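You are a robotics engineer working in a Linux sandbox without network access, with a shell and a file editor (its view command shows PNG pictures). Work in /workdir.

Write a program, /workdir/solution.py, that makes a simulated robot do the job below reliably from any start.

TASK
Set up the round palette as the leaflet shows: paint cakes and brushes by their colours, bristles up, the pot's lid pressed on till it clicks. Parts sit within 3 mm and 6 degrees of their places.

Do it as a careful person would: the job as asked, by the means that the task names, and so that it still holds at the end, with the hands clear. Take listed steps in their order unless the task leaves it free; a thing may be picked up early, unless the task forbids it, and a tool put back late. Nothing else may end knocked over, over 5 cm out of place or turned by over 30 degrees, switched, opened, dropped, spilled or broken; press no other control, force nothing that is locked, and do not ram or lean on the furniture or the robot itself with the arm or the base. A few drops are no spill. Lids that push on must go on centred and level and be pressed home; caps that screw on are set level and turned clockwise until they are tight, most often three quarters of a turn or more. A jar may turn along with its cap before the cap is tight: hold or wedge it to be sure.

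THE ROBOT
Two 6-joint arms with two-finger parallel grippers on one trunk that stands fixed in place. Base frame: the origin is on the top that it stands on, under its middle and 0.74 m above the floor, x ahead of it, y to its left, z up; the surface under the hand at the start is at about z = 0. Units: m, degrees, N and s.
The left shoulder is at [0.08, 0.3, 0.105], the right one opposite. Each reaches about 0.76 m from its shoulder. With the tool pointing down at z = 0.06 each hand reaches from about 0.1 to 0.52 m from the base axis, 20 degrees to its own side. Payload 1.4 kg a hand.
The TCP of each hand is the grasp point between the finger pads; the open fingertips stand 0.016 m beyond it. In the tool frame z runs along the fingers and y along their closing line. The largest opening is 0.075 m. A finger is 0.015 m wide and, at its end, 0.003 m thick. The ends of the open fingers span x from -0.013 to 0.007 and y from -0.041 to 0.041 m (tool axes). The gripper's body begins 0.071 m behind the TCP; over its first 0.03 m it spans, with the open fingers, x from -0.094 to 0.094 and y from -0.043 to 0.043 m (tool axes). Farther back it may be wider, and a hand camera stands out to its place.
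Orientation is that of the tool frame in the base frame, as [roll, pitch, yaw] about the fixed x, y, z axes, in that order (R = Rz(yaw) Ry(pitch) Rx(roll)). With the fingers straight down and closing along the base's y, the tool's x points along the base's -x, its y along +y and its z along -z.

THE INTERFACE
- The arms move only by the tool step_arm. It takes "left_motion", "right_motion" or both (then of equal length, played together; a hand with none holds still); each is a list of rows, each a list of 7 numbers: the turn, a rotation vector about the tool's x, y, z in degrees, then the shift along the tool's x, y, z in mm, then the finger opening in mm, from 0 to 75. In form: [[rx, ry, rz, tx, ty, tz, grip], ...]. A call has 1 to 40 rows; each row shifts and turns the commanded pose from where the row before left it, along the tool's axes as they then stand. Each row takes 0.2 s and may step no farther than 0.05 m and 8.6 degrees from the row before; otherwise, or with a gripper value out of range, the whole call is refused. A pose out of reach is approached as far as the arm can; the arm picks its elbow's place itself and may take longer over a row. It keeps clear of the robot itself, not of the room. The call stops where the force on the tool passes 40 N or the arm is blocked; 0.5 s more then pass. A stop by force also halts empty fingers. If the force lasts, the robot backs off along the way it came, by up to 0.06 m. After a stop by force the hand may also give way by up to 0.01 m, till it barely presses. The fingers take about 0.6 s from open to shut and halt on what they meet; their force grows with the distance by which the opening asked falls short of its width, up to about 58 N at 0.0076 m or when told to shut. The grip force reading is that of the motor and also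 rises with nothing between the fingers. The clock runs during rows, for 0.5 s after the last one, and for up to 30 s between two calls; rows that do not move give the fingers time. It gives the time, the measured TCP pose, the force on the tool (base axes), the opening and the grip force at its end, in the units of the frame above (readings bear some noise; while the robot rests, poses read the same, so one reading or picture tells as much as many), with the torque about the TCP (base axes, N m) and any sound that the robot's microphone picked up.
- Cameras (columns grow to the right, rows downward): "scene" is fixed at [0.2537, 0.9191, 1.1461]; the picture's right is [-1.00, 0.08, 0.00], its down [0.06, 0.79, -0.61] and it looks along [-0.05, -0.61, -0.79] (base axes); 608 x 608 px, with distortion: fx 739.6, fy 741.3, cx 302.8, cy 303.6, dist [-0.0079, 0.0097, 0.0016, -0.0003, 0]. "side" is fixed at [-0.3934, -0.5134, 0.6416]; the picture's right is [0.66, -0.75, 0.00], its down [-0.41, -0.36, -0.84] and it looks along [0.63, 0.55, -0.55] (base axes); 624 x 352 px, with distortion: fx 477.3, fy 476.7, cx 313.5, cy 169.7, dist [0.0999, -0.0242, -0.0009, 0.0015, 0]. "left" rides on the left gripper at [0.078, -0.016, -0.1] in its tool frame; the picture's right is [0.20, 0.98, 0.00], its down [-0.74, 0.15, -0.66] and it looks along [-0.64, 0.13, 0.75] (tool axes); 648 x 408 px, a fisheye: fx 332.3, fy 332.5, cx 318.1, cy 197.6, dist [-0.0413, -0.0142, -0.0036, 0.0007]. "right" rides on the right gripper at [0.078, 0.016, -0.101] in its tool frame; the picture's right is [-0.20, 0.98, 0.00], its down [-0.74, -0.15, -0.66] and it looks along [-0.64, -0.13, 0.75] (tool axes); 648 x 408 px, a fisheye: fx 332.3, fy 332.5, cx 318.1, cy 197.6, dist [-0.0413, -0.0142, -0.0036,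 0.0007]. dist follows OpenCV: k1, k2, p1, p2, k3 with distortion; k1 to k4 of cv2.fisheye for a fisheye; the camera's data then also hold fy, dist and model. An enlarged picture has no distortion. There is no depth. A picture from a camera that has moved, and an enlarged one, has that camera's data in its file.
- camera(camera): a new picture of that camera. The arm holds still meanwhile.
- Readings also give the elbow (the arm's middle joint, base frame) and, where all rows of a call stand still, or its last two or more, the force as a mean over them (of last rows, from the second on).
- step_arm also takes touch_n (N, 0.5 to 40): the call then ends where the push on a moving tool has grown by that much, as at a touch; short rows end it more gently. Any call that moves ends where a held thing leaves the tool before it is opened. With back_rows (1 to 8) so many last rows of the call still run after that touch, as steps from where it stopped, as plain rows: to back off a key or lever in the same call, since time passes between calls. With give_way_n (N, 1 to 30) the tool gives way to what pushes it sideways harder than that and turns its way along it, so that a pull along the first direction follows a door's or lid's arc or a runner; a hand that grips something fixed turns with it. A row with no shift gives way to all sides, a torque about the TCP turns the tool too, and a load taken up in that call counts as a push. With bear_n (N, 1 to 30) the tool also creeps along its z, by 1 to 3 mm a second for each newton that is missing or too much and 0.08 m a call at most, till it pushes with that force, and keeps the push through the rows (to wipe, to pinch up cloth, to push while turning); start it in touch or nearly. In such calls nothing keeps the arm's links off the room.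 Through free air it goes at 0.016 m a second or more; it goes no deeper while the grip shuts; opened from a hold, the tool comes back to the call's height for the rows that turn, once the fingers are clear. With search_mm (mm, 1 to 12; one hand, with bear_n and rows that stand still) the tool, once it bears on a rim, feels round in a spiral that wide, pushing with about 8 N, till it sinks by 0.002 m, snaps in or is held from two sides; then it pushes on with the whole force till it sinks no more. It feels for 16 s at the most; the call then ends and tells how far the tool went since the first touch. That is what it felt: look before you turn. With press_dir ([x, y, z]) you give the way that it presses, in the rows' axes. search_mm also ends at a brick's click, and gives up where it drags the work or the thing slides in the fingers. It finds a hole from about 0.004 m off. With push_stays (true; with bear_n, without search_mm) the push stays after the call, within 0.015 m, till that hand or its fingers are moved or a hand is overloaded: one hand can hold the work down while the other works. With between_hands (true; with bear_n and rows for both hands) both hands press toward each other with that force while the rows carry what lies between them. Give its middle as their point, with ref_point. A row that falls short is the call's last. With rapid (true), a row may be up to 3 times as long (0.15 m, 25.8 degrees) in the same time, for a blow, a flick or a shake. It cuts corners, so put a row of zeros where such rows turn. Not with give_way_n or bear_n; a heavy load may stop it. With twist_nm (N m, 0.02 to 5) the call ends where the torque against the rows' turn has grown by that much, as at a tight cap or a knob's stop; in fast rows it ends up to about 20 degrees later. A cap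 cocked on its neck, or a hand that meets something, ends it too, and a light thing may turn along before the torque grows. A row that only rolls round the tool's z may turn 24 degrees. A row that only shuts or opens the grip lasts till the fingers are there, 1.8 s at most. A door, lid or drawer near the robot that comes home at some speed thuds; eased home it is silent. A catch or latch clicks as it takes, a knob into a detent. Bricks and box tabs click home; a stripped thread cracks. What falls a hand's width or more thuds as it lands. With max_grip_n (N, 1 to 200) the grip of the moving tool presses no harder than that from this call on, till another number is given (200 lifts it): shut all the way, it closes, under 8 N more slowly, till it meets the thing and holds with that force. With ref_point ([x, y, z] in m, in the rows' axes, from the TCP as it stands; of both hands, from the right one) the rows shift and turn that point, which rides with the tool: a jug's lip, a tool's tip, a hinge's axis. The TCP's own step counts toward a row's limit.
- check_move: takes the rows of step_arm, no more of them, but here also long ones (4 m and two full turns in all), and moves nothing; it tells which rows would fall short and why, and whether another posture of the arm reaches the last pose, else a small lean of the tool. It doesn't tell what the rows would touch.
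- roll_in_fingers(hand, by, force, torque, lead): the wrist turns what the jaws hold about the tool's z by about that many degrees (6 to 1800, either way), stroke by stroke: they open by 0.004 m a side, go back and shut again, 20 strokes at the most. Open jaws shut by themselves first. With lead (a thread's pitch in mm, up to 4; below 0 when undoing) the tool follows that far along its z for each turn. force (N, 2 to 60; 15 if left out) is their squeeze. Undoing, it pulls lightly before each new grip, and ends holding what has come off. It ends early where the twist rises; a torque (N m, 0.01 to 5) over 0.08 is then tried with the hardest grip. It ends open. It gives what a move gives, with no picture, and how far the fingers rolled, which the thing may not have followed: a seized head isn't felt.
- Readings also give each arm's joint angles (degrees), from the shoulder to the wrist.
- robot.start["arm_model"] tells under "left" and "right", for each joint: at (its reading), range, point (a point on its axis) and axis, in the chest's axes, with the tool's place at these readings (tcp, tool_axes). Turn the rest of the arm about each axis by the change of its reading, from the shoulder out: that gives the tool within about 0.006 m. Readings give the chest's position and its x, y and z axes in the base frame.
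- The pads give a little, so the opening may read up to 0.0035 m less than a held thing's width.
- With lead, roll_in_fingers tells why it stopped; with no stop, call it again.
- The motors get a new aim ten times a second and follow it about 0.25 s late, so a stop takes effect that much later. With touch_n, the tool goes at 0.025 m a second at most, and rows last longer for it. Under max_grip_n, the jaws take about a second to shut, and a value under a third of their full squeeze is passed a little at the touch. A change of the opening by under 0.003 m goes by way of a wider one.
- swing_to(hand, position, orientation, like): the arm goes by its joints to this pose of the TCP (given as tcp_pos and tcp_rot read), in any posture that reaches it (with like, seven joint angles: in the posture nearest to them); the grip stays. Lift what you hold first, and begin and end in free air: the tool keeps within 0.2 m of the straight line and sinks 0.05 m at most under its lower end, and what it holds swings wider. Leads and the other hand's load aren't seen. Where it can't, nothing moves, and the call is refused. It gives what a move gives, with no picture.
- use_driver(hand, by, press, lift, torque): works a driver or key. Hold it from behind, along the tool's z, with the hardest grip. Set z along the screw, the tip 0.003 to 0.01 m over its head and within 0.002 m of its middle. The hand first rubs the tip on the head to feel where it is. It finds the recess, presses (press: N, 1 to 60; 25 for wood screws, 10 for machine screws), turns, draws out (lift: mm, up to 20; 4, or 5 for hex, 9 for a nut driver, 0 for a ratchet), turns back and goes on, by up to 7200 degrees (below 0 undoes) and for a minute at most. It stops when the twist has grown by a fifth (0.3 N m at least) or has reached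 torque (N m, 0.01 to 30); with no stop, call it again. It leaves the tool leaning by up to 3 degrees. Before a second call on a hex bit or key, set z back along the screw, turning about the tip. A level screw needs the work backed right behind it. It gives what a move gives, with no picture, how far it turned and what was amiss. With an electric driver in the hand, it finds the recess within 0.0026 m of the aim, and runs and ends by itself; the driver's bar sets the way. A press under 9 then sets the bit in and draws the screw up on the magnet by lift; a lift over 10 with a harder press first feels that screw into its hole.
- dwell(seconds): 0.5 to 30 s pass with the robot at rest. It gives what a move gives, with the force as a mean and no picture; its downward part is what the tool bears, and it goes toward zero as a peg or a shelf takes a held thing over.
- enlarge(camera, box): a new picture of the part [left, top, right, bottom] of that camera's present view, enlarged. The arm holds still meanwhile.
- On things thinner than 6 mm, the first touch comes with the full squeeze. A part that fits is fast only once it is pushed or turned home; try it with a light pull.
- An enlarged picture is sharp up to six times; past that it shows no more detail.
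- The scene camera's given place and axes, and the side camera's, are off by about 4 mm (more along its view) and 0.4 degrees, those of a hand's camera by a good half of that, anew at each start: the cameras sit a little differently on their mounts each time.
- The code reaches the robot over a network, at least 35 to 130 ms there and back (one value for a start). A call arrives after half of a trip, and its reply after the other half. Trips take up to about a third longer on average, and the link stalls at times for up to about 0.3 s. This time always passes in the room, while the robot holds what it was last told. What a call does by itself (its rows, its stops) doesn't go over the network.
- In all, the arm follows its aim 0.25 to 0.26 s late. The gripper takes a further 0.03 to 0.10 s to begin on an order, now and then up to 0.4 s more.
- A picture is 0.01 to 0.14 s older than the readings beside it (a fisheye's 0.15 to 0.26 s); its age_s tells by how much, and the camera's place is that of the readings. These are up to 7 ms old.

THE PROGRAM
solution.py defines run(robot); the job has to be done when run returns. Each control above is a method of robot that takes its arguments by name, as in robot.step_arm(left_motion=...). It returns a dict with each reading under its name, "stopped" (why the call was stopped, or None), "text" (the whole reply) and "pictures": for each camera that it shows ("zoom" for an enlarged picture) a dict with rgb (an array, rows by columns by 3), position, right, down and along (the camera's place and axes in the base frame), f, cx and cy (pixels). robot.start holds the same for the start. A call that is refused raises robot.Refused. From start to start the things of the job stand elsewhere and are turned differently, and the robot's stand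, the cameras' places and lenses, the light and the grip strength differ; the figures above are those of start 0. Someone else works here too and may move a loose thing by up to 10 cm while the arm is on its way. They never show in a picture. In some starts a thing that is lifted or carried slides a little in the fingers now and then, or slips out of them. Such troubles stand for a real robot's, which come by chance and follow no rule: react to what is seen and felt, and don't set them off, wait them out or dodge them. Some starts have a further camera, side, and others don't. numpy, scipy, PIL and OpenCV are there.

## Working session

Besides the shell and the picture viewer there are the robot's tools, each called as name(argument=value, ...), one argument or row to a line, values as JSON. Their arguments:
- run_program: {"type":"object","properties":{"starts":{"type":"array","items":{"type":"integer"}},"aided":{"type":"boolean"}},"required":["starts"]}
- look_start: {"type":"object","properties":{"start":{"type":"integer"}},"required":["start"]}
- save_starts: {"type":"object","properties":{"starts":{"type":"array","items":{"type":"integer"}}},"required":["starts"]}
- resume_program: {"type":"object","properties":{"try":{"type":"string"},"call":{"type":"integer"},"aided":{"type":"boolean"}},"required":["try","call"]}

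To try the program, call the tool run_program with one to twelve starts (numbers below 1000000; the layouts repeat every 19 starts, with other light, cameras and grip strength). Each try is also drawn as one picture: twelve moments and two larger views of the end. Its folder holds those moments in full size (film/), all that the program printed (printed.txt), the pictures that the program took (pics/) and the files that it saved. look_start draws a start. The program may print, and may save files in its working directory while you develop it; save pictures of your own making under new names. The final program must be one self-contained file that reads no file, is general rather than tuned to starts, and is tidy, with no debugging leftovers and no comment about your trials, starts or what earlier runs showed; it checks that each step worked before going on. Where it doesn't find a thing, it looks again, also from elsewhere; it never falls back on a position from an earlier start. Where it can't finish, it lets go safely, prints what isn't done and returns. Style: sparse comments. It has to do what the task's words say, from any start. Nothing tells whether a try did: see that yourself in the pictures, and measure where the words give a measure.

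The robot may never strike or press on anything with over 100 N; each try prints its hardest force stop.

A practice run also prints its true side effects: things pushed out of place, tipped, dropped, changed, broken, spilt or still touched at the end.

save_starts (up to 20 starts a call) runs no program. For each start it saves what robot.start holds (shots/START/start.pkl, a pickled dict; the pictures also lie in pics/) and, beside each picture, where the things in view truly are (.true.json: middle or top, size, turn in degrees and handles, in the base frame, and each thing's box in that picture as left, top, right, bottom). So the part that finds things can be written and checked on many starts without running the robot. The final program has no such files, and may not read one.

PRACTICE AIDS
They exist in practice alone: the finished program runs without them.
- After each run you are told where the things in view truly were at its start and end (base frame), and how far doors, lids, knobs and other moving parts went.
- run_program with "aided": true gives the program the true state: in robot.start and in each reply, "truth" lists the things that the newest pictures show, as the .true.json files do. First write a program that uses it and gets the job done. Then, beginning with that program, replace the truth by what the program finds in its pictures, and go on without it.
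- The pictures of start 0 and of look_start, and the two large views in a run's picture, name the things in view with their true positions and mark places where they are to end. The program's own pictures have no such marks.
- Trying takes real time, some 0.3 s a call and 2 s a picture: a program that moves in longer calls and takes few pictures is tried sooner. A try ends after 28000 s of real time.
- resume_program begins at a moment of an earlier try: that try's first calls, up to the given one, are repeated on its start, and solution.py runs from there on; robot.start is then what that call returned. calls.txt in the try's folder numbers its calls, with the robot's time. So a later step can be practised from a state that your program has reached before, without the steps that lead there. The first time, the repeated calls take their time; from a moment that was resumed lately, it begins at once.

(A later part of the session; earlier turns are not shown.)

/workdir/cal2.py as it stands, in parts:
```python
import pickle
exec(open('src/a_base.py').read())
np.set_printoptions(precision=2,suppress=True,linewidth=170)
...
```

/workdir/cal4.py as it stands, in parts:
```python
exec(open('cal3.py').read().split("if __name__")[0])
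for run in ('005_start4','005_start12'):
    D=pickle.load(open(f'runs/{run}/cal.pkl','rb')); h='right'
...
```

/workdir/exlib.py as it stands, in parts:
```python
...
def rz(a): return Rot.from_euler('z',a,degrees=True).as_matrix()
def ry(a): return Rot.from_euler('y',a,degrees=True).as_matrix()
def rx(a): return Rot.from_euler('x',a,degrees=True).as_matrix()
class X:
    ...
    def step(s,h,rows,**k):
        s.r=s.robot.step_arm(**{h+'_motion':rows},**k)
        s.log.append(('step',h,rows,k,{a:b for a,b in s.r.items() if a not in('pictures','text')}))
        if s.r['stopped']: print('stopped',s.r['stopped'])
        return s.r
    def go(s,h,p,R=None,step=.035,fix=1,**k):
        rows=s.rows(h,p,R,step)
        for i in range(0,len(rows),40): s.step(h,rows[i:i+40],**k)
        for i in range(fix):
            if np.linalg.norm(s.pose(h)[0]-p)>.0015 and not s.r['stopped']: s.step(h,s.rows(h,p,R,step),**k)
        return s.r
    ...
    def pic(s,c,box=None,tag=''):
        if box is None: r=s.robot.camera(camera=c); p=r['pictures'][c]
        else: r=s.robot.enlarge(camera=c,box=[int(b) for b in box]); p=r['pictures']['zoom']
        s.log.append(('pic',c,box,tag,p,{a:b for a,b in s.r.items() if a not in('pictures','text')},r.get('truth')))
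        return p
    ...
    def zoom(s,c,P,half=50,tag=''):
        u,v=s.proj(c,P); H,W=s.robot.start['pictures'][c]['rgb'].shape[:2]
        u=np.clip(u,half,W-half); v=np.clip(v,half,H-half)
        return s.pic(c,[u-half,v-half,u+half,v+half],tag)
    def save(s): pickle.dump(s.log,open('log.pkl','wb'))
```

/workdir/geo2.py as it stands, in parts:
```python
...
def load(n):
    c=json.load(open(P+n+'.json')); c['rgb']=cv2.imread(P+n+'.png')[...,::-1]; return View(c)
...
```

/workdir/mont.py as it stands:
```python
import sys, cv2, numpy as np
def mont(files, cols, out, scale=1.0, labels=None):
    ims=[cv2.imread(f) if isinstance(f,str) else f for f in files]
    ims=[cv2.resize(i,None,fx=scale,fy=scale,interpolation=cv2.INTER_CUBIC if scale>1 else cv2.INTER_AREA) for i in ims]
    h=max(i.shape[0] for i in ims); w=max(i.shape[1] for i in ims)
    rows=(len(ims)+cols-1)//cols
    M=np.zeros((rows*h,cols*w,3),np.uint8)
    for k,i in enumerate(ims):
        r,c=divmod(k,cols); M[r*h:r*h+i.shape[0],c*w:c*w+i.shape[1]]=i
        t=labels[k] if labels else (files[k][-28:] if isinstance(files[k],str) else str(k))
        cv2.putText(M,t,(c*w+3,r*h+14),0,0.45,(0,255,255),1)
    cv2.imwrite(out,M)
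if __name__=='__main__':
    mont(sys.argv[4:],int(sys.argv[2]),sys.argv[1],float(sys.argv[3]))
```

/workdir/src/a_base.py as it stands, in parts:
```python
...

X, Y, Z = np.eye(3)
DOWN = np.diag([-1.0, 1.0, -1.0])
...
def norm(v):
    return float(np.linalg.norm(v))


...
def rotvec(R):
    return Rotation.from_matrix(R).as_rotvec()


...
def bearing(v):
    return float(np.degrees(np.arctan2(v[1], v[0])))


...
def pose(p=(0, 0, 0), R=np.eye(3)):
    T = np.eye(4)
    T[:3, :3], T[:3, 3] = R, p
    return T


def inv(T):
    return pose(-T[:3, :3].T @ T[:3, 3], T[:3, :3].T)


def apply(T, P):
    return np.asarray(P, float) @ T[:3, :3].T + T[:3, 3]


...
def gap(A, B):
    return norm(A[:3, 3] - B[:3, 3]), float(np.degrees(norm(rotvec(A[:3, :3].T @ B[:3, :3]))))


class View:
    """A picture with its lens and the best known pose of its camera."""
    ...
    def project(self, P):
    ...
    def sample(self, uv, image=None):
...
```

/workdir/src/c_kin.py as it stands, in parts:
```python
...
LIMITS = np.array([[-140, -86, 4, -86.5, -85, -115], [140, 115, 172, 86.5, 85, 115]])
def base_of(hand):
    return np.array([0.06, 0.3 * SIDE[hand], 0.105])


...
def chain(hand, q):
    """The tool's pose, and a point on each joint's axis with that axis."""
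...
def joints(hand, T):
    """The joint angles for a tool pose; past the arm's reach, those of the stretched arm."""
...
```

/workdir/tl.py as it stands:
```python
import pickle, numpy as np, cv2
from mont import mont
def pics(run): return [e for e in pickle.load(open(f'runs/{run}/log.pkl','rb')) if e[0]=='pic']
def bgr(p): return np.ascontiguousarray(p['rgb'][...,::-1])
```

View /workdir/v/a.png

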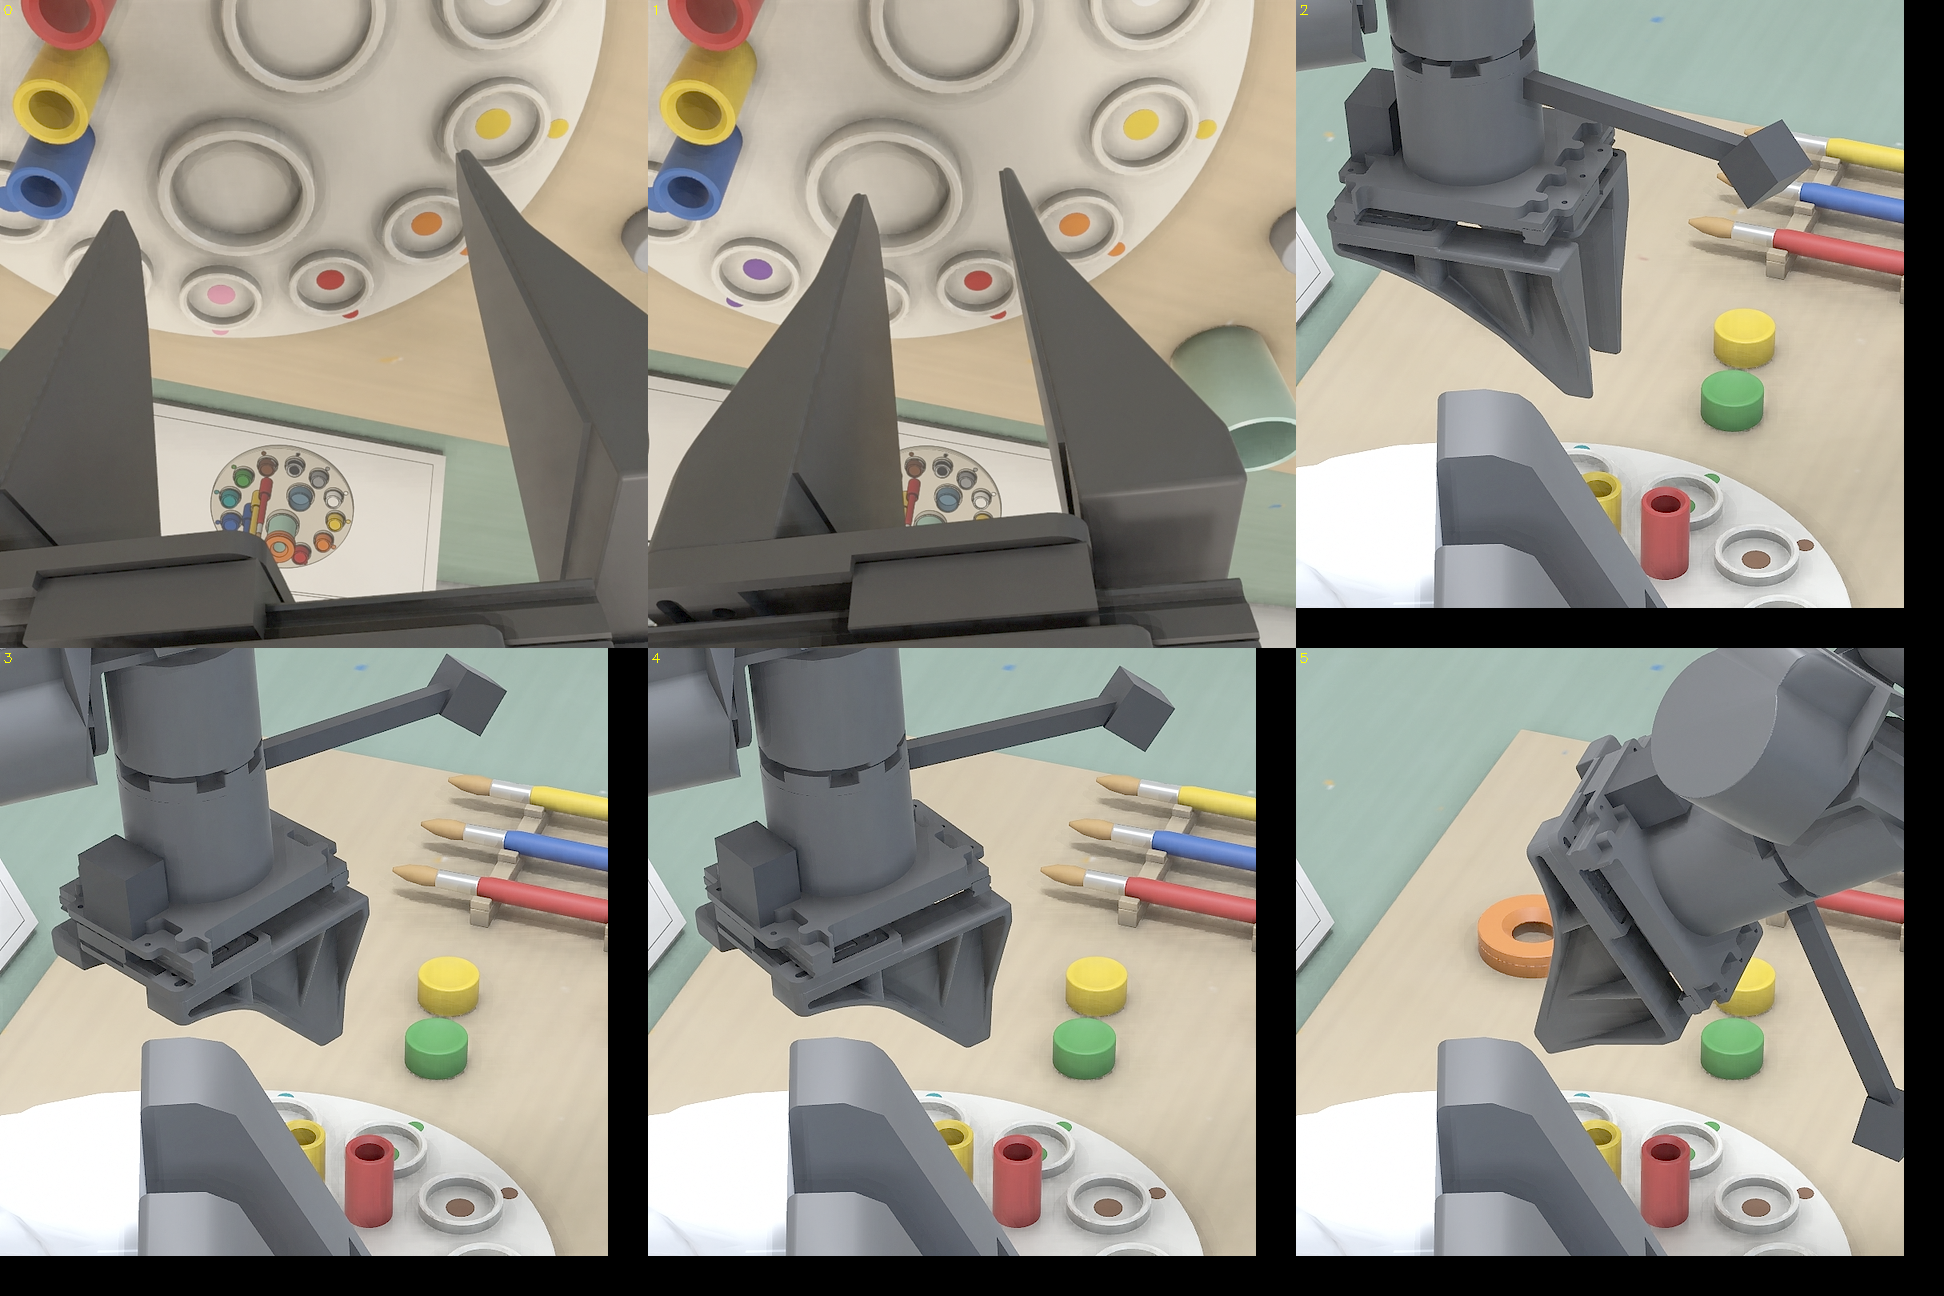

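```bash
cd /workdir; cat runs/005_start12/printed.txt; python3 -c "
import pickle
L=pickle.load(open('runs/005_start12/log.pkl','rb'))
for e in L[-22:]:
    if e[0]=='step': r=e[4]; print(len(e[2]),r['t'],r['right_tcp_pos'],r['right_tcp_rot'],r['right_joint angles'],r['right_wrist_force'],r['stopped'],[ (k,v) for k,v in r.items() if not k.startswith(('left','right_','chest','t','stopped'))])
"
```

```text
1 87.5 [0.3052, -0.0969, 0.159] [179.2, 1.3, 179.8] [35.1, 17.2, 0.0, 76.7, 84.5, 90.1, 35.3] [0.4, 0.4, 0.6] None [("right joints allow a turn about the tool's z of", [80.0, -10.0])]
1 88.5 [0.3056, -0.0974, 0.1589] [179.0, 1.2, 179.8] [34.9, 17.2, 0.0, 76.7, 84.5, 89.9, 35.2] [-0.3, 0.5, -0.5] None [("right joints allow a turn about the tool's z of", [80.0, -10.0])]
1 89.3 [0.3042, -0.0966, 0.1587] [179.2, 1.2, 179.9] [35.2, 17.2, 0.0, 76.9, 84.5, 90.1, 35.4] [0.4, 0.5, -0.4] None [('right hand out of reach, approached as far as the arm can', 'row 1 (row 1: joint 4 at its end (1 is at the shoulder); short by 0.006 m and 2.0 degrees)'), ("right joints allow a turn about the tool's z of", [80.0, -30.0])]
1 90.1 [0.3029, -0.0975, 0.1586] [179.3, 1.1, 179.9] [35.2, 17.0, 0.0, 77.2, 84.6, 90.0, 35.3] [-0.7, -1.0, -3.1] None [('right hand out of reach, approached as far as the arm can', 'row 1 (row 1: joint 4 at its end (1 is at the shoulder); short by 0.004 m and 1.0 degrees)'), ("right joints allow a turn about the tool's z of", [80.0, -160.0])]
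3 91.3 [0.303, -0.0975, 0.1587] [179.2, 1.1, 179.9] [35.2, 17.0, 0.0, 77.2, 84.5, 90.0, 35.3] [-0.5, -1.3, -1.5] None [("right joints allow a turn about the tool's z of", [80.0, -160.0])]
12 93.3 [0.3005, -0.1009, 0.1562] [179.4, 1.2, -143.0] [39.0, 18.1, 0.0, 76.2, 84.5, 89.5, 2.0] [-0.8, -0.7, -0.4] None [('right hand out of reach, approached as far as the arm can', 'row 6 (row 6: joint 4 at its end (1 is at the shoulder); short by 0.002 m and 8.0 degrees)'), ("right joints allow a turn about the tool's z of", [120.0, -120.0])]
7 94.7 [0.3, -0.099, 0.1542] [179.7, 0.8, -116.5] [42.5, 18.1, 0.0, 76.7, 84.6, 89.4, -21.0] [-0.2, -0.8, -0.9] None [('right hand out of reach, approached as far as the arm can', 'row 4 (row 4: joint 4 at its end (1 is at the shoulder); short by 0.003 m and 4.0 degrees)'), ("right joints allow a turn about the tool's z of", [140.0, -100.0])]
3 95.9 [0.3001, -0.0991, 0.1542] [179.7, 0.8, -116.5] [42.5, 18.1, 0.0, 76.7, 84.6, 89.4, -21.0] [0.0, 0.1, -1.7] None [("right joints allow a turn about the tool's z of", [140.0, -100.0])]
3 97.1 [0.2998, -0.0997, 0.1549] [179.9, 0.9, -121.9] [42.0, 18.1, 0.0, 76.5, 84.6, 89.7, -16.1] [-0.7, -1.6, -0.9] None [('right hand out of reach, approached as far as the arm can', 'row 2 (row 2: joint 4 at its end (1 is at the shoulder); short by 0.003 m and 6.0 degrees)'), ("right joints allow a turn about the tool's z of", [140.0, -100.0])]
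2 97.9 [0.2996, -0.0998, 0.1552] [-180.0, 0.9, -125.2] [41.6, 18.2, 0.0, 76.4, 84.6, 89.8, -13.1] [-1.2, -0.5, -1.7] None [('right hand out of reach, approached as far as the arm can', 'row 1 (row 1: joint 4 at its end (1 is at the shoulder); short by 0.003 m and 3.0 degrees)'), ("right joints allow a turn about the tool's z of", [140.0, -110.0])]
3 99.1 [0.2996, -0.0998, 0.1552] [-180.0, 0.9, -125.2] [41.6, 18.2, 0.0, 76.4, 84.6, 89.8, -13.2] [-1.3, -1.3, -1.5] None [("right joints allow a turn about the tool's z of", [140.0, -110.0])]
10 101.9 [0.2892, -0.1087, 0.1617] [-175.8, 57.2, -176.7] [60.1, -19.7, 0.0, 124.6, 38.7, 137.9, 42.6] [0.5, 0.9, 1.7] None [("right joints allow a turn about the tool's z of", [70.0, -170.0])]
1 102.7 [0.3007, -0.0997, 0.1618] [-180.0, 60.3, 179.7] [59.6, -19.4, 0.0, 126.8, 31.2, 138.8, 40.5] [-0.4, -1.3, 0.5] None [("right joints allow a turn about the tool's z of", [80.0, -170.0])]
3 103.9 [0.3011, -0.1, 0.1615] [-179.9, 60.3, 179.7] [59.5, -19.3, 0.0, 126.8, 31.2, 138.8, 40.5] [-0.1, -0.2, 0.1] None [("right joints allow a turn about the tool's z of", [80.0, -170.0])]
```

```bash
cd /workdir
cat exlib.py > solution.py; sed -n '/^X, Y, Z/,$p' src/a_base.py | sed 's/^X, Y, Z = np.eye(3)/X_, Y, Z = np.eye(3)/' >> solution.py; echo "Rotation=Rot" >> solution.py; cat src/c_kin.py >> solution.py; cat >> solution.py <<'E'
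def run(robot):
    x=X(robot)
    T=robot.start['truth']
    oy=[t for t in T if t['name']=='round brush'][0]['centre'][1]+.352
    C=np.array([.313,oy+.008,.022])
    rng=np.random.default_rng(int(abs(T[0]['centre'][0])*1e4))
    x.go('left',[.2,.58,.13],rz(60)@DOWN); x.go('right',[.2,-.58,.13],rz(-60)@DOWN)
    x.pic('scene',tag='scene'); x.zoom('scene',C,90,'palette')
    for h,sg in (('right',-1),('left',1)):
        x.go(h,[.3,sg*.3,.14],ry(-10)@DOWN)
        k=0; tries=0
        while k<30 and tries<200000:
            tries+=1
            p=np.array([rng.uniform(.15,.45),C[1]+rng.uniform(-.3,.3),rng.uniform(.1,.22)])
            az=bearing(p-base_of(h))
            R=rz(az+rng.uniform(-110,110))@ry(rng.uniform(-60,30))@rx(rng.uniform(-25,25))@DOWN
            Tt=pose(p,R); q=joints(h,Tt)
            if (q<LIMITS[0]+5).any() or (q>LIMITS[1]-6).any() or q[2]<25 or q[2]>150: continue
            cam=apply(Tt,[.078,0,-.1]); d=(C-cam)@R
            if not(10<np.degrees(np.arctan2(-d[0],d[2]))<45) or abs(np.degrees(np.arctan2(d[1],np.hypot(d[0],d[2]))))>30 or (cam-C)[2]/norm(d)<.5: continue
            if (p+R@[.1,0,-.1])[2]<.1 or (p+R@[-.1,0,-.07])[2]<.11 or (p+R@[-.044,0,-.2])[0]>.46 or norm((cam-base_of(h))[:2])<.12: continue
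            q0=joints(h,pose(*x.pose(h))); n=int(np.ceil(max(np.abs(q-q0).max()/5,gap(Tt,pose(*x.pose(h)))[1]/6)))+1
            Ts=[chain(h,q0+(q-q0)*t)[0] for t in np.linspace(0,1,n+1)]
            if n>36 or min(min(apply(t,P)[2] for P in([0,0,.016],[.1,0,-.1],[-.1,0,-.07])) for t in Ts)<.085: continue
            rows=[]
            for a,b in zip(Ts,Ts[1:]):
                D=inv(a)@b; rows.append([*map(float,np.degrees(rotvec(D[:3,:3]))),*map(float,D[:3,3]*1e3),75])
            if max(norm(r[:3]) for r in rows)>8.5 or max(norm(r[3:6]) for r in rows)>49: continue
            c=robot.check_move(**{h+'_motion':rows})
            if 'short' in c['text']: print(q.round(),c['text'][:200]); continue
            x.step(h,rows+[[0,0,0,0,0,0,75]]*3); x.pic(h,tag='cal'); k+=1
        x.go(h,[.3,sg*.3,.16],ry(-20)@DOWN)
        x.go(h,[.2,sg*.58,.13],rz(sg*60)@DOWN)
    x.save()
E
cat > fing.py <<'E'
from tl import *
exec(open('src/a_base.py').read())
a=[e for e in pics('005_start4') if e[3]=='finger']
def tool(r,h): return pose(r[h+'_tcp_pos'],Rotation.from_euler('xyz',r[h+'_tcp_rot'],degrees=True).as_matrix())
ims=[]
for e,sg in ((a[0],-1),(a[0],1)):
    v=View(e[4]); v.T=inv(tool(e[5],'right'))@v.T; print(v.T.round(4))
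    xs=np.arange(-.10,.03,.0002); zs=np.arange(-.08,.03,.0002); G=np.stack(np.meshgrid(xs,zs),-1)
    P=np.stack([G[...,0],0*G[...,0]+sg*.0375,G[...,1]],-1)
    im=(255*(v.sample(v.project(P),v.rgb.astype(np.float32))/255)**.6).astype(np.uint8)[...,::-1].copy()
    for x in np.arange(-.1,.03,.01): cv2.line(im,(int((x+.1)/.0002+.5),0),(int((x+.1)/.0002+.5),999),(0,0,255) if abs(x)<1e-6 else (255,200,0),1); cv2.putText(im,'%d'%round(x*1e3),(int((x+.1)/.0002),540),0,.4,(0,0,255))
    for z in np.arange(-.08,.03,.01): cv2.line(im,(0,int((z+.08)/.0002+.5)),(999,int((z+.08)/.0002+.5)),(0,0,255) if abs(z)<1e-6 else (255,200,0),1); cv2.putText(im,'%d'%round(z*1e3),(0,int((z+.08)/.0002)),0,.4,(0,0,255))
    ims.append(im)
e=a[4]; v=View(e[4]); v.T=inv(tool(e[5],'right'))@v.T
ys=np.arange(-.065,.065,.0002); G=np.stack(np.meshgrid(ys,zs),-1); P=np.stack([.004+(.016-G[...,1])*.1,G[...,0],G[...,1]],-1)
im=(255*(v.sample(v.project(P),v.rgb.astype(np.float32))/255)**.6).astype(np.uint8)[...,::-1].copy()
for x in np.arange(-.06,.07,.01): cv2.line(im,(int((x+.065)/.0002+.5),0),(int((x+.065)/.0002+.5),999),(0,0,255) if abs(x)<1e-6 else (255,200,0),1)
for z in np.arange(-.08,.03,.01): cv2.line(im,(0,int((z+.08)/.0002+.5)),(999,int((z+.08)/.0002+.5)),(0,0,255) if abs(z)<1e-6 else (255,200,0),1)
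mont(ims+[im],3,'v/a.png')
E
python3 fing.py
```

```text
[[-2.009e-01 -7.386e-01 -6.436e-01  7.780e-02]
 [ 9.796e-01 -1.512e-01 -1.323e-01  1.640e-02]
 [ 5.000e-04 -6.570e-01  7.539e-01 -1.009e-01]
 [ 0.000e+00  0.000e+00  0.000e+00  1.000e+00]]
[[-2.009e-01 -7.386e-01 -6.436e-01  7.780e-02]
 [ 9.796e-01 -1.512e-01 -1.323e-01  1.640e-02]
 [ 5.000e-04 -6.570e-01  7.539e-01 -1.009e-01]
 [ 0.000e+00  0.000e+00  0.000e+00  1.000e+00]]
```

View /workdir/v/a.png

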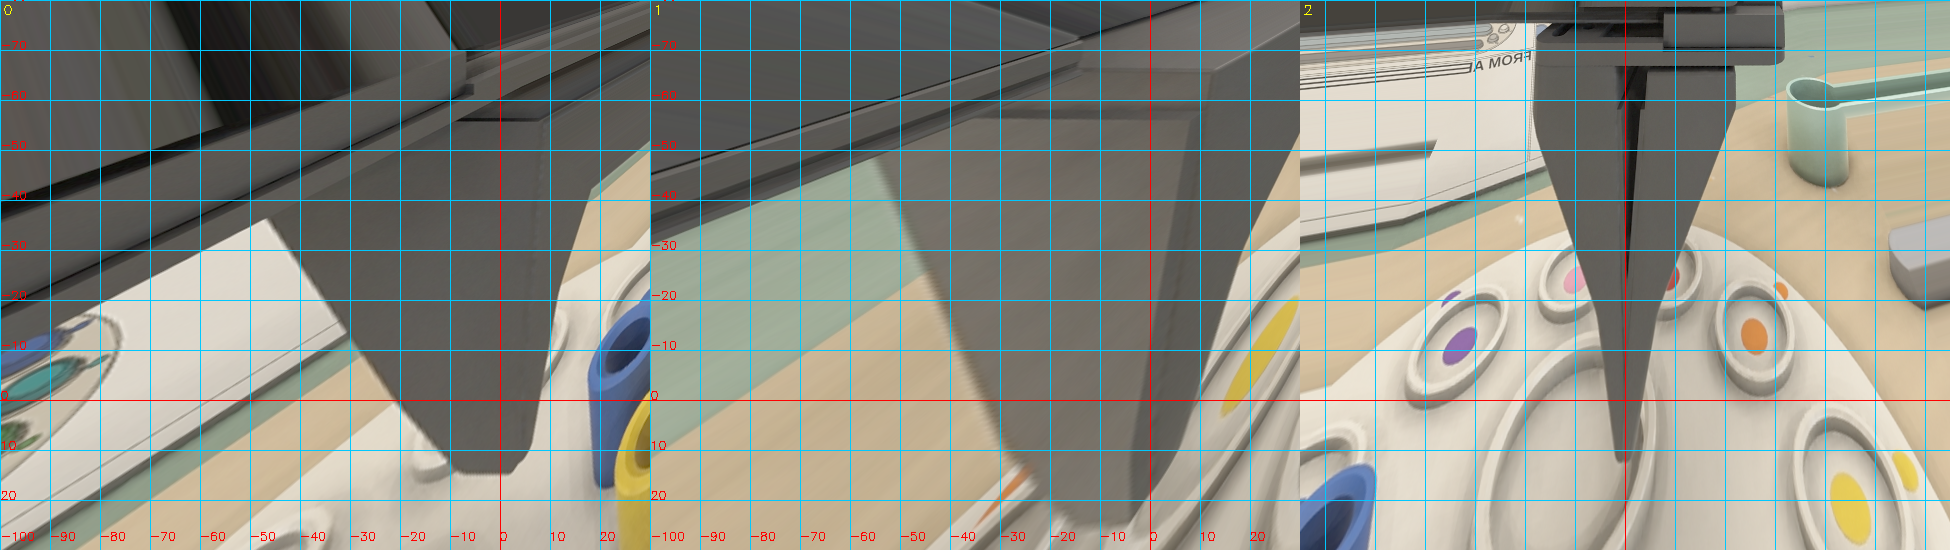

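run_program(
  starts=[4,3,14],
  aided=true,
)

```text
start 4: the program ran to its end; ended at 293 s after 197 calls; force stops 0; side effects: none; picture: runs/006_start4/film.png
truly, at the start (base frame, m): paint cake middle [0.295, -0.343, 0.02], turned -90.0 degrees; paint cake middle [0.192, -0.326, 0.02], turned 26.0 degrees; paint cake middle [0.226, -0.278, 0.02], turned -90.0 degrees; paint cake middle [0.154, 0.338, 0.015], turned -92.0 degrees; paint cake middle [0.247, 0.285, 0.02], turned 165.0 degrees; paint cake middle [0.139, 0.079, 0.008], turned -179.0 degrees; paint cake middle [0.328, 0.162, 0.02], turned -123.0 degrees; paint cake middle [0.291, -0.293, 0.02], turned 100.0 degrees; paint cake middle [0.142, 0.17, 0.008], turned 104.0 degrees; paint cake middle [0.149, 0.264, 0.008], turned -42.0 degrees; paint cake middle [0.318, 0.108, 0.02], turned -114.0 degrees; paint cake middle [0.297, 0.228, 0.02], turned -90.0 degrees; round brush middle [0.287, -0.452, 0.028], turned -90.0 degrees; round brush middle [0.287, -0.498, 0.028], turned -90.0 degrees; round brush middle [0.287, -0.406, 0.028], turned -90.0 degrees; rinsing pot middle [0.407, 0.128, 0.04], turned -90.0 degrees
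truly, at the end (base frame, m): paint cake middle [0.295, -0.343, 0.02], turned -90.0 degrees; paint cake middle [0.192, -0.326, 0.02], turned 26.0 degrees; paint cake middle [0.226, -0.278, 0.02], turned -90.0 degrees; paint cake middle [0.154, 0.338, 0.015], turned -92.0 degrees; paint cake middle [0.247, 0.285, 0.02], turned 165.0 degrees; paint cake middle [0.139, 0.079, 0.008], turned -179.0 degrees; paint cake middle [0.328, 0.162, 0.02], turned -123.0 degrees; paint cake middle [0.291, -0.293, 0.02], turned 100.0 degrees; paint cake middle [0.142, 0.17, 0.008], turned 104.0 degrees; paint cake middle [0.149, 0.264, 0.008], turned -42.0 degrees; paint cake middle [0.318, 0.108, 0.02], turned -114.0 degrees; paint cake middle [0.297, 0.228, 0.02], turned -90.0 degrees; round brush middle [0.287, -0.452, 0.028], turned -90.0 degrees; round brush middle [0.287, -0.498, 0.028], turned -90.0 degrees; round brush middle [0.287, -0.406, 0.028], turned -90.0 degrees; rinsing pot middle [0.407, 0.128, 0.04], turned -90.0 degrees

start 3: the program ran to its end; ended at 319 s after 195 calls; force stops 0; side effects: none; picture: runs/006_start3/film.png
truly, at the start (base frame, m): paint cake middle [0.305, -0.227, 0.02], turned 102.0 degrees; paint cake middle [0.183, -0.264, 0.02], turned 71.0 degrees; paint cake middle [0.138, -0.169, 0.008], turned 35.0 degrees; paint cake middle [0.192, 0.414, 0.02], turned -80.0 degrees; paint cake middle [0.277, 0.458, 0.015], turned -55.0 degrees; paint cake middle [0.226, 0.194, 0.02], turned -90.0 degrees; paint cake middle [0.294, 0.263, 0.02], turned -90.0 degrees; paint cake middle [0.297, -0.177, 0.02], turned -90.0 degrees; paint cake middle [0.245, 0.279, 0.02], turned 30.0 degrees; paint cake middle [0.161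, 0.348, 0.014], turned 134.0 degrees; paint cake middle [0.296, 0.195, 0.02], turned -90.0 degrees; paint cake middle [0.333, 0.348, 0.02], turned -174.0 degrees; round brush middle [0.287, -0.352, 0.028], turned -90.0 degrees; round brush middle [0.287, -0.398, 0.028], turned -90.0 degrees; round brush middle [0.287, -0.306, 0.028], turned -90.0 degrees; rinsing pot middle [0.396, 0.247, 0.04], turned 126.0 degrees
truly, at the end (base frame, m): paint cake middle [0.305, -0.227, 0.02], turned 102.0 degrees; paint cake middle [0.183, -0.264, 0.02], turned 71.0 degrees; paint cake middle [0.138, -0.169, 0.008], turned 35.0 degrees; paint cake middle [0.192, 0.414, 0.02], turned -80.0 degrees; paint cake middle [0.277, 0.458, 0.015], turned -55.0 degrees; paint cake middle [0.226, 0.194, 0.02], turned -90.0 degrees; paint cake middle [0.294, 0.263, 0.02], turned -90.0 degrees; paint cake middle [0.297, -0.177, 0.02], turned -90.0 degrees; paint cake middle [0.245, 0.279, 0.02], turned 30.0 degrees; paint cake middle [0.161, 0.348, 0.014], turned 134.0 degrees; paint cake middle [0.296, 0.195, 0.02], turned -90.0 degrees; paint cake middle [0.333, 0.348, 0.02], turned -174.0 degrees; round brush middle [0.287, -0.352, 0.028], turned -90.0 degrees; round brush middle [0.287, -0.398, 0.028], turned -90.0 degrees; round brush middle [0.287, -0.306, 0.028], turned -90.0 degrees; rinsing pot middle [0.396, 0.247, 0.04], turned 126.0 degrees
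stopped stopped in row 10 (right hand): the arm was blocked; the commanded pose is now the measured one
stopped stopped in row 9 (right hand): the arm was blocked (forearm on something outside); the commanded pose is now the measured one

start 14: the program ran to its end; ended at 299 s after 196 calls; force stops 0; side effects: none; picture: runs/006_start14/film.png
truly, at the start (base frame, m): paint cake middle [0.314, -0.448, 0.02], turned 142.0 degrees; paint cake middle [0.213, -0.449, 0.02], turned 48.0 degrees; paint cake middle [0.129, -0.414, 0.008], turned 139.0 degrees; paint cake middle [0.132, 0.205, 0.008], turned -15.0 degrees; paint cake middle [0.318, 0.232, 0.02], turned 175.0 degrees; paint cake middle [0.177, -0.03, 0.02], turned 179.0 degrees; paint cake middle [0.313, 0.067, 0.02], turned -91.0 degrees; paint cake middle [0.297, -0.377, 0.02], turned -90.0 degrees; paint cake middle [0.223, 0.042, 0.02], turned 120.0 degrees; paint cake middle [0.156, 0.114, 0.015], turned -89.0 degrees; paint cake middle [0.296, -0.005, 0.02], turned -90.0 degrees; paint cake middle [0.304, 0.146, 0.02], turned -180.0 degrees; round brush middle [0.287, -0.552, 0.028], turned -90.0 degrees; round brush middle [0.287, -0.598, 0.028], turned -90.0 degrees; round brush middle [0.287, -0.506, 0.028], turned -90.0 degrees; rinsing pot middle [0.399, 0.064, 0.04], turned 107.0 degrees
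truly, at the end (base frame, m): paint cake middle [0.314, -0.448, 0.02], turned 142.0 degrees; paint cake middle [0.213, -0.449, 0.02], turned 48.0 degrees; paint cake middle [0.129, -0.414, 0.008], turned 139.0 degrees; paint cake middle [0.132, 0.205, 0.008], turned -15.0 degrees; paint cake middle [0.318, 0.232, 0.02], turned 175.0 degrees; paint cake middle [0.177, -0.03, 0.02], turned 179.0 degrees; paint cake middle [0.313, 0.067, 0.02], turned -91.0 degrees; paint cake middle [0.297, -0.377, 0.02], turned -90.0 degrees; paint cake middle [0.223, 0.042, 0.02], turned 120.0 degrees; paint cake middle [0.156, 0.114, 0.015], turned -89.0 degrees; paint cake middle [0.296, -0.005, 0.02], turned -90.0 degrees; paint cake middle [0.304, 0.146, 0.02], turned -180.0 degrees; round brush middle [0.287, -0.552, 0.028], turned -90.0 degrees; round brush middle [0.287, -0.598, 0.028], turned -90.0 degrees; round brush middle [0.287, -0.506, 0.028], turned -90.0 degrees; rinsing pot middle [0.399, 0.064, 0.04], turned 107.0 degrees
```

```bash
cd /workdir && ls -la . src runs && cat src/a_base.py
```

```text
.:
total 104
drwxr-xr-x  8 agent agent  4096 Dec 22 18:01 .
drwxr-xr-x 22 root  root   4096 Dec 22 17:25 ..
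-rw-r--r--  1 agent agent  2187 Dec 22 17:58 cal1.py
-rw-r--r--  1 agent agent   693 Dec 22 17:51 cal2.py
-rw-r--r--  1 agent agent  2586 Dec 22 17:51 cal3.py
-rw-r--r--  1 agent agent   719 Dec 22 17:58 cal4.py
-rw-r--r--  1 agent agent   820 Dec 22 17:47 col0.py
-rw-r--r--  1 agent agent  2567 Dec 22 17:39 exlib.py
-rw-r--r--  1 agent agent  1651 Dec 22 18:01 fing.py
-rw-r--r--  1 agent agent  1313 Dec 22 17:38 geo0.py
-rw-r--r--  1 agent agent   736 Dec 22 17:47 geo1.py
-rw-r--r--  1 agent agent  2963 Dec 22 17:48 geo2.py
-rw-r--r--  1 agent agent  2532 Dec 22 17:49 geo3.py
-rw-r--r--  1 agent agent  1331 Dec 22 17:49 geo4.py
-rw-r--r--  1 agent agent   786 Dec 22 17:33 mont.py
drwxr-xr-x  2 agent agent  4096 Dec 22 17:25 pics
drwxr-xr-x 11 agent agent  4096 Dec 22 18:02 runs
drwxr-xr-x 21 agent agent  4096 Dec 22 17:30 shots
-rw-r--r--  1 agent agent 12223 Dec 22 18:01 solution.py
drwxr-xr-x  2 agent agent  4096 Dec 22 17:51 src
drwxr-xr-x  3 agent agent  4096 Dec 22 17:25 start0
-rw-r--r--  1 agent agent   210 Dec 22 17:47 tl.py
drwxr-xr-x  2 agent agent  4096 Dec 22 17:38 v

runs:
total 44
drwxr-xr-x 11 agent agent 4096 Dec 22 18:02 .
drwxr-xr-x  8 agent agent 4096 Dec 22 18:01 ..
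drwxr-xr-x  4 agent agent 4096 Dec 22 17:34 002_start2
drwxr-xr-x  4 agent agent 4096 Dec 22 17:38 003_start2
drwxr-xr-x  4 agent agent 4096 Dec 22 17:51 004_start0
drwxr-xr-x  4 agent agent 4096 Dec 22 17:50 004_start4
drwxr-xr-x  4 agent agent 4096 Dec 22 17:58 005_start12
drwxr-xr-x  4 agent agent 4096 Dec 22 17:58 005_start4
drwxr-xr-x  4 agent agent 4096 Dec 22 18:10 006_start14
drwxr-xr-x  4 agent agent 4096 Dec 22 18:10 006_start3
drwxr-xr-x  4 agent agent 4096 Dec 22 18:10 006_start4

src:
total 32
drwxr-xr-x 2 agent agent 4096 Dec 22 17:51 .
drwxr-xr-x 8 agent agent 4096 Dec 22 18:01 ..
-rw-r--r-- 1 agent agent 5131 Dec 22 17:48 a_base.py
-rw-r--r-- 1 agent agent 9604 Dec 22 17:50 b_vision.py
-rw-r--r-- 1 agent agent 2514 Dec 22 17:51 c_kin.py
import numpy as np
import cv2
from scipy.optimize import least_squares, linear_sum_assignment
from scipy.spatial.transform import Rotation

X, Y, Z = np.eye(3)
DOWN = np.diag([-1.0, 1.0, -1.0])


def unit(v):
    v = np.asarray(v, float)
    return v / np.maximum(np.linalg.norm(v, axis=-1, keepdims=True), 1e-12)


def norm(v):
    return float(np.linalg.norm(v))


def turn(axis, degrees):
    return Rotation.from_rotvec(np.asarray(axis, float) * np.radians(degrees)).as_matrix()


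def rotvec(R):
    return Rotation.from_matrix(R).as_rotvec()


def angle(a, b):
    return float(np.degrees(np.arccos(np.clip(unit(a) @ unit(b), -1, 1))))


def bearing(v):
    return float(np.degrees(np.arctan2(v[1], v[0])))


def wrap(degrees):
    return (degrees + 180) % 360 - 180


def heading(degrees):
    a = np.radians(degrees)
    return np.array([np.cos(a), np.sin(a), 0.0])


def align(a, b):
    """The shortest turn that takes direction a to direction b."""
    c = np.cross(a, b)
    if norm(c) < 1e-9:
        c = np.cross(a, X if abs(a[0]) < 0.9 else Y)
    return turn(unit(c), angle(a, b))


def pose(p=(0, 0, 0), R=np.eye(3)):
    T = np.eye(4)
    T[:3, :3], T[:3, 3] = R, p
    return T


def inv(T):
    return pose(-T[:3, :3].T @ T[:3, 3], T[:3, :3].T)


def apply(T, P):
    return np.asarray(P, float) @ T[:3, :3].T + T[:3, 3]


def shifted(T, d):
    return pose(T[:3, 3] + d, T[:3, :3])


def nudge(d, centre):
    """The motion that turns by d[3:] about centre and shifts by d[:3]."""
    R = cv2.Rodrigues(np.asarray(d[3:], float))[0]
    return pose(centre - R @ centre + d[:3], R)


def blend(A, B, t):
    R = A[:3, :3] @ Rotation.from_rotvec(t * rotvec(A[:3, :3].T @ B[:3, :3])).as_matrix()
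    return pose(A[:3, 3] + t * (B[:3, 3] - A[:3, 3]), R)


def gap(A, B):
    return norm(A[:3, 3] - B[:3, 3]), float(np.degrees(norm(rotvec(A[:3, :3].T @ B[:3, :3]))))


class View:
    """A picture with its lens and the best known pose of its camera."""

    def __init__(self, picture):
        self.rgb = np.asarray(picture['rgb'])
        self.height, self.width = self.rgb.shape[:2]
        self.f = np.array([picture['f'], picture.get('fy', picture['f'])])
        self.c = np.array([picture['cx'], picture['cy']])
        self.model = picture.get('model')
        self.dist = np.array(picture.get('dist', [0.0] * 5), float)
        axes = np.array([picture['right'], picture['down'], picture['along']], float).T
        self.T = pose(picture['position'], Rotation.from_matrix(axes).as_matrix())
        self.smooth = cv2.GaussianBlur(self.rgb.astype(np.float32), (0, 0), 0.8)
        self.free = np.zeros((self.height, self.width), np.uint8)
        self.free[2:-2, 2:-2] = 1
        if self.model == 'fisheye':
            black = (self.rgb.max(2) < 6).astype(np.uint8)
            black[:, self.width // 5:-self.width // 5] = 0
            self.free[cv2.dilate(black, np.ones((7, 7), np.uint8)) > 0] = 0
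        self.gain = np.ones(3)

    @property
    def eye(self):
        return self.T[:3, 3]

    def project(self, P):
        q = (np.asarray(P, float) - self.eye) @ self.T[:3, :3]
        k = self.dist
        if self.model == 'fisheye':
            r = np.maximum(np.hypot(q[..., 0], q[..., 1]), 1e-9)
            t = np.arctan2(r, q[..., 2])
            s = np.minimum(t, 1.3) ** 2
            xy = q[..., :2] * (t * (1 + s * (k[0] + s * (k[1] + s * (k[2] + s * k[3])))) / r)[..., None]
        else:
            xy = q[..., :2] / np.maximum(q[..., 2:], 1e-3)
            if self.model:
                x, y = xy[..., 0], xy[..., 1]
                s = np.minimum(x * x + y * y, 1.0)
                g = 1 + s * (k[0] + s * (k[1] + s * k[4]))
                xy = np.stack([x * g + 2 * k[2] * x * y + k[3] * (s + 2 * x * x),
                               y * g + k[2] * (s + 2 * y * y) + 2 * k[3] * x * y], -1)
        return xy * self.f + self.c

    def rays(self, uv):
        xy = ((np.asarray(uv, float) - self.c) / self.f).reshape(-1, 1, 2)
        if self.model == 'fisheye':
            xy = cv2.fisheye.undistortPoints(xy, np.eye(3), self.dist[:4])
        elif self.model:
            xy = cv2.undistortPoints(xy, np.eye(3), self.dist)
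        d = np.concatenate([xy[:, 0], np.ones((len(xy), 1))], 1)
        return (unit(d) @ self.T[:3, :3].T).reshape(np.shape(uv)[:-1] + (3,))

    def on_level(self, uv, z):
        d = self.rays(uv)
        return self.eye + d * ((z - self.eye[2]) / np.minimum(d[..., 2:], -0.05))

    def sample(self, uv, image=None):
        image = self.smooth if image is None else image
        flat = np.asarray(uv, np.float32).reshape(-1, 2)
        out = np.zeros((len(flat),) + image.shape[2:], np.float32)
        for i in range(0, len(flat), 30000):
            part = np.clip(flat[None, i:i + 30000], -9000, 9000)
            out[i:i + 30000] = cv2.remap(image, part, None, cv2.INTER_LINEAR, borderMode=cv2.BORDER_REPLICATE)[0]
        return out.reshape(np.shape(uv)[:-1] + image.shape[2:])

    def open_at(self, uv):
        i = np.rint(np.clip(uv, 0, [self.width - 1, self.height - 1])).astype(int)
        return self.free[i[..., 1], i[..., 0]] > 0
```

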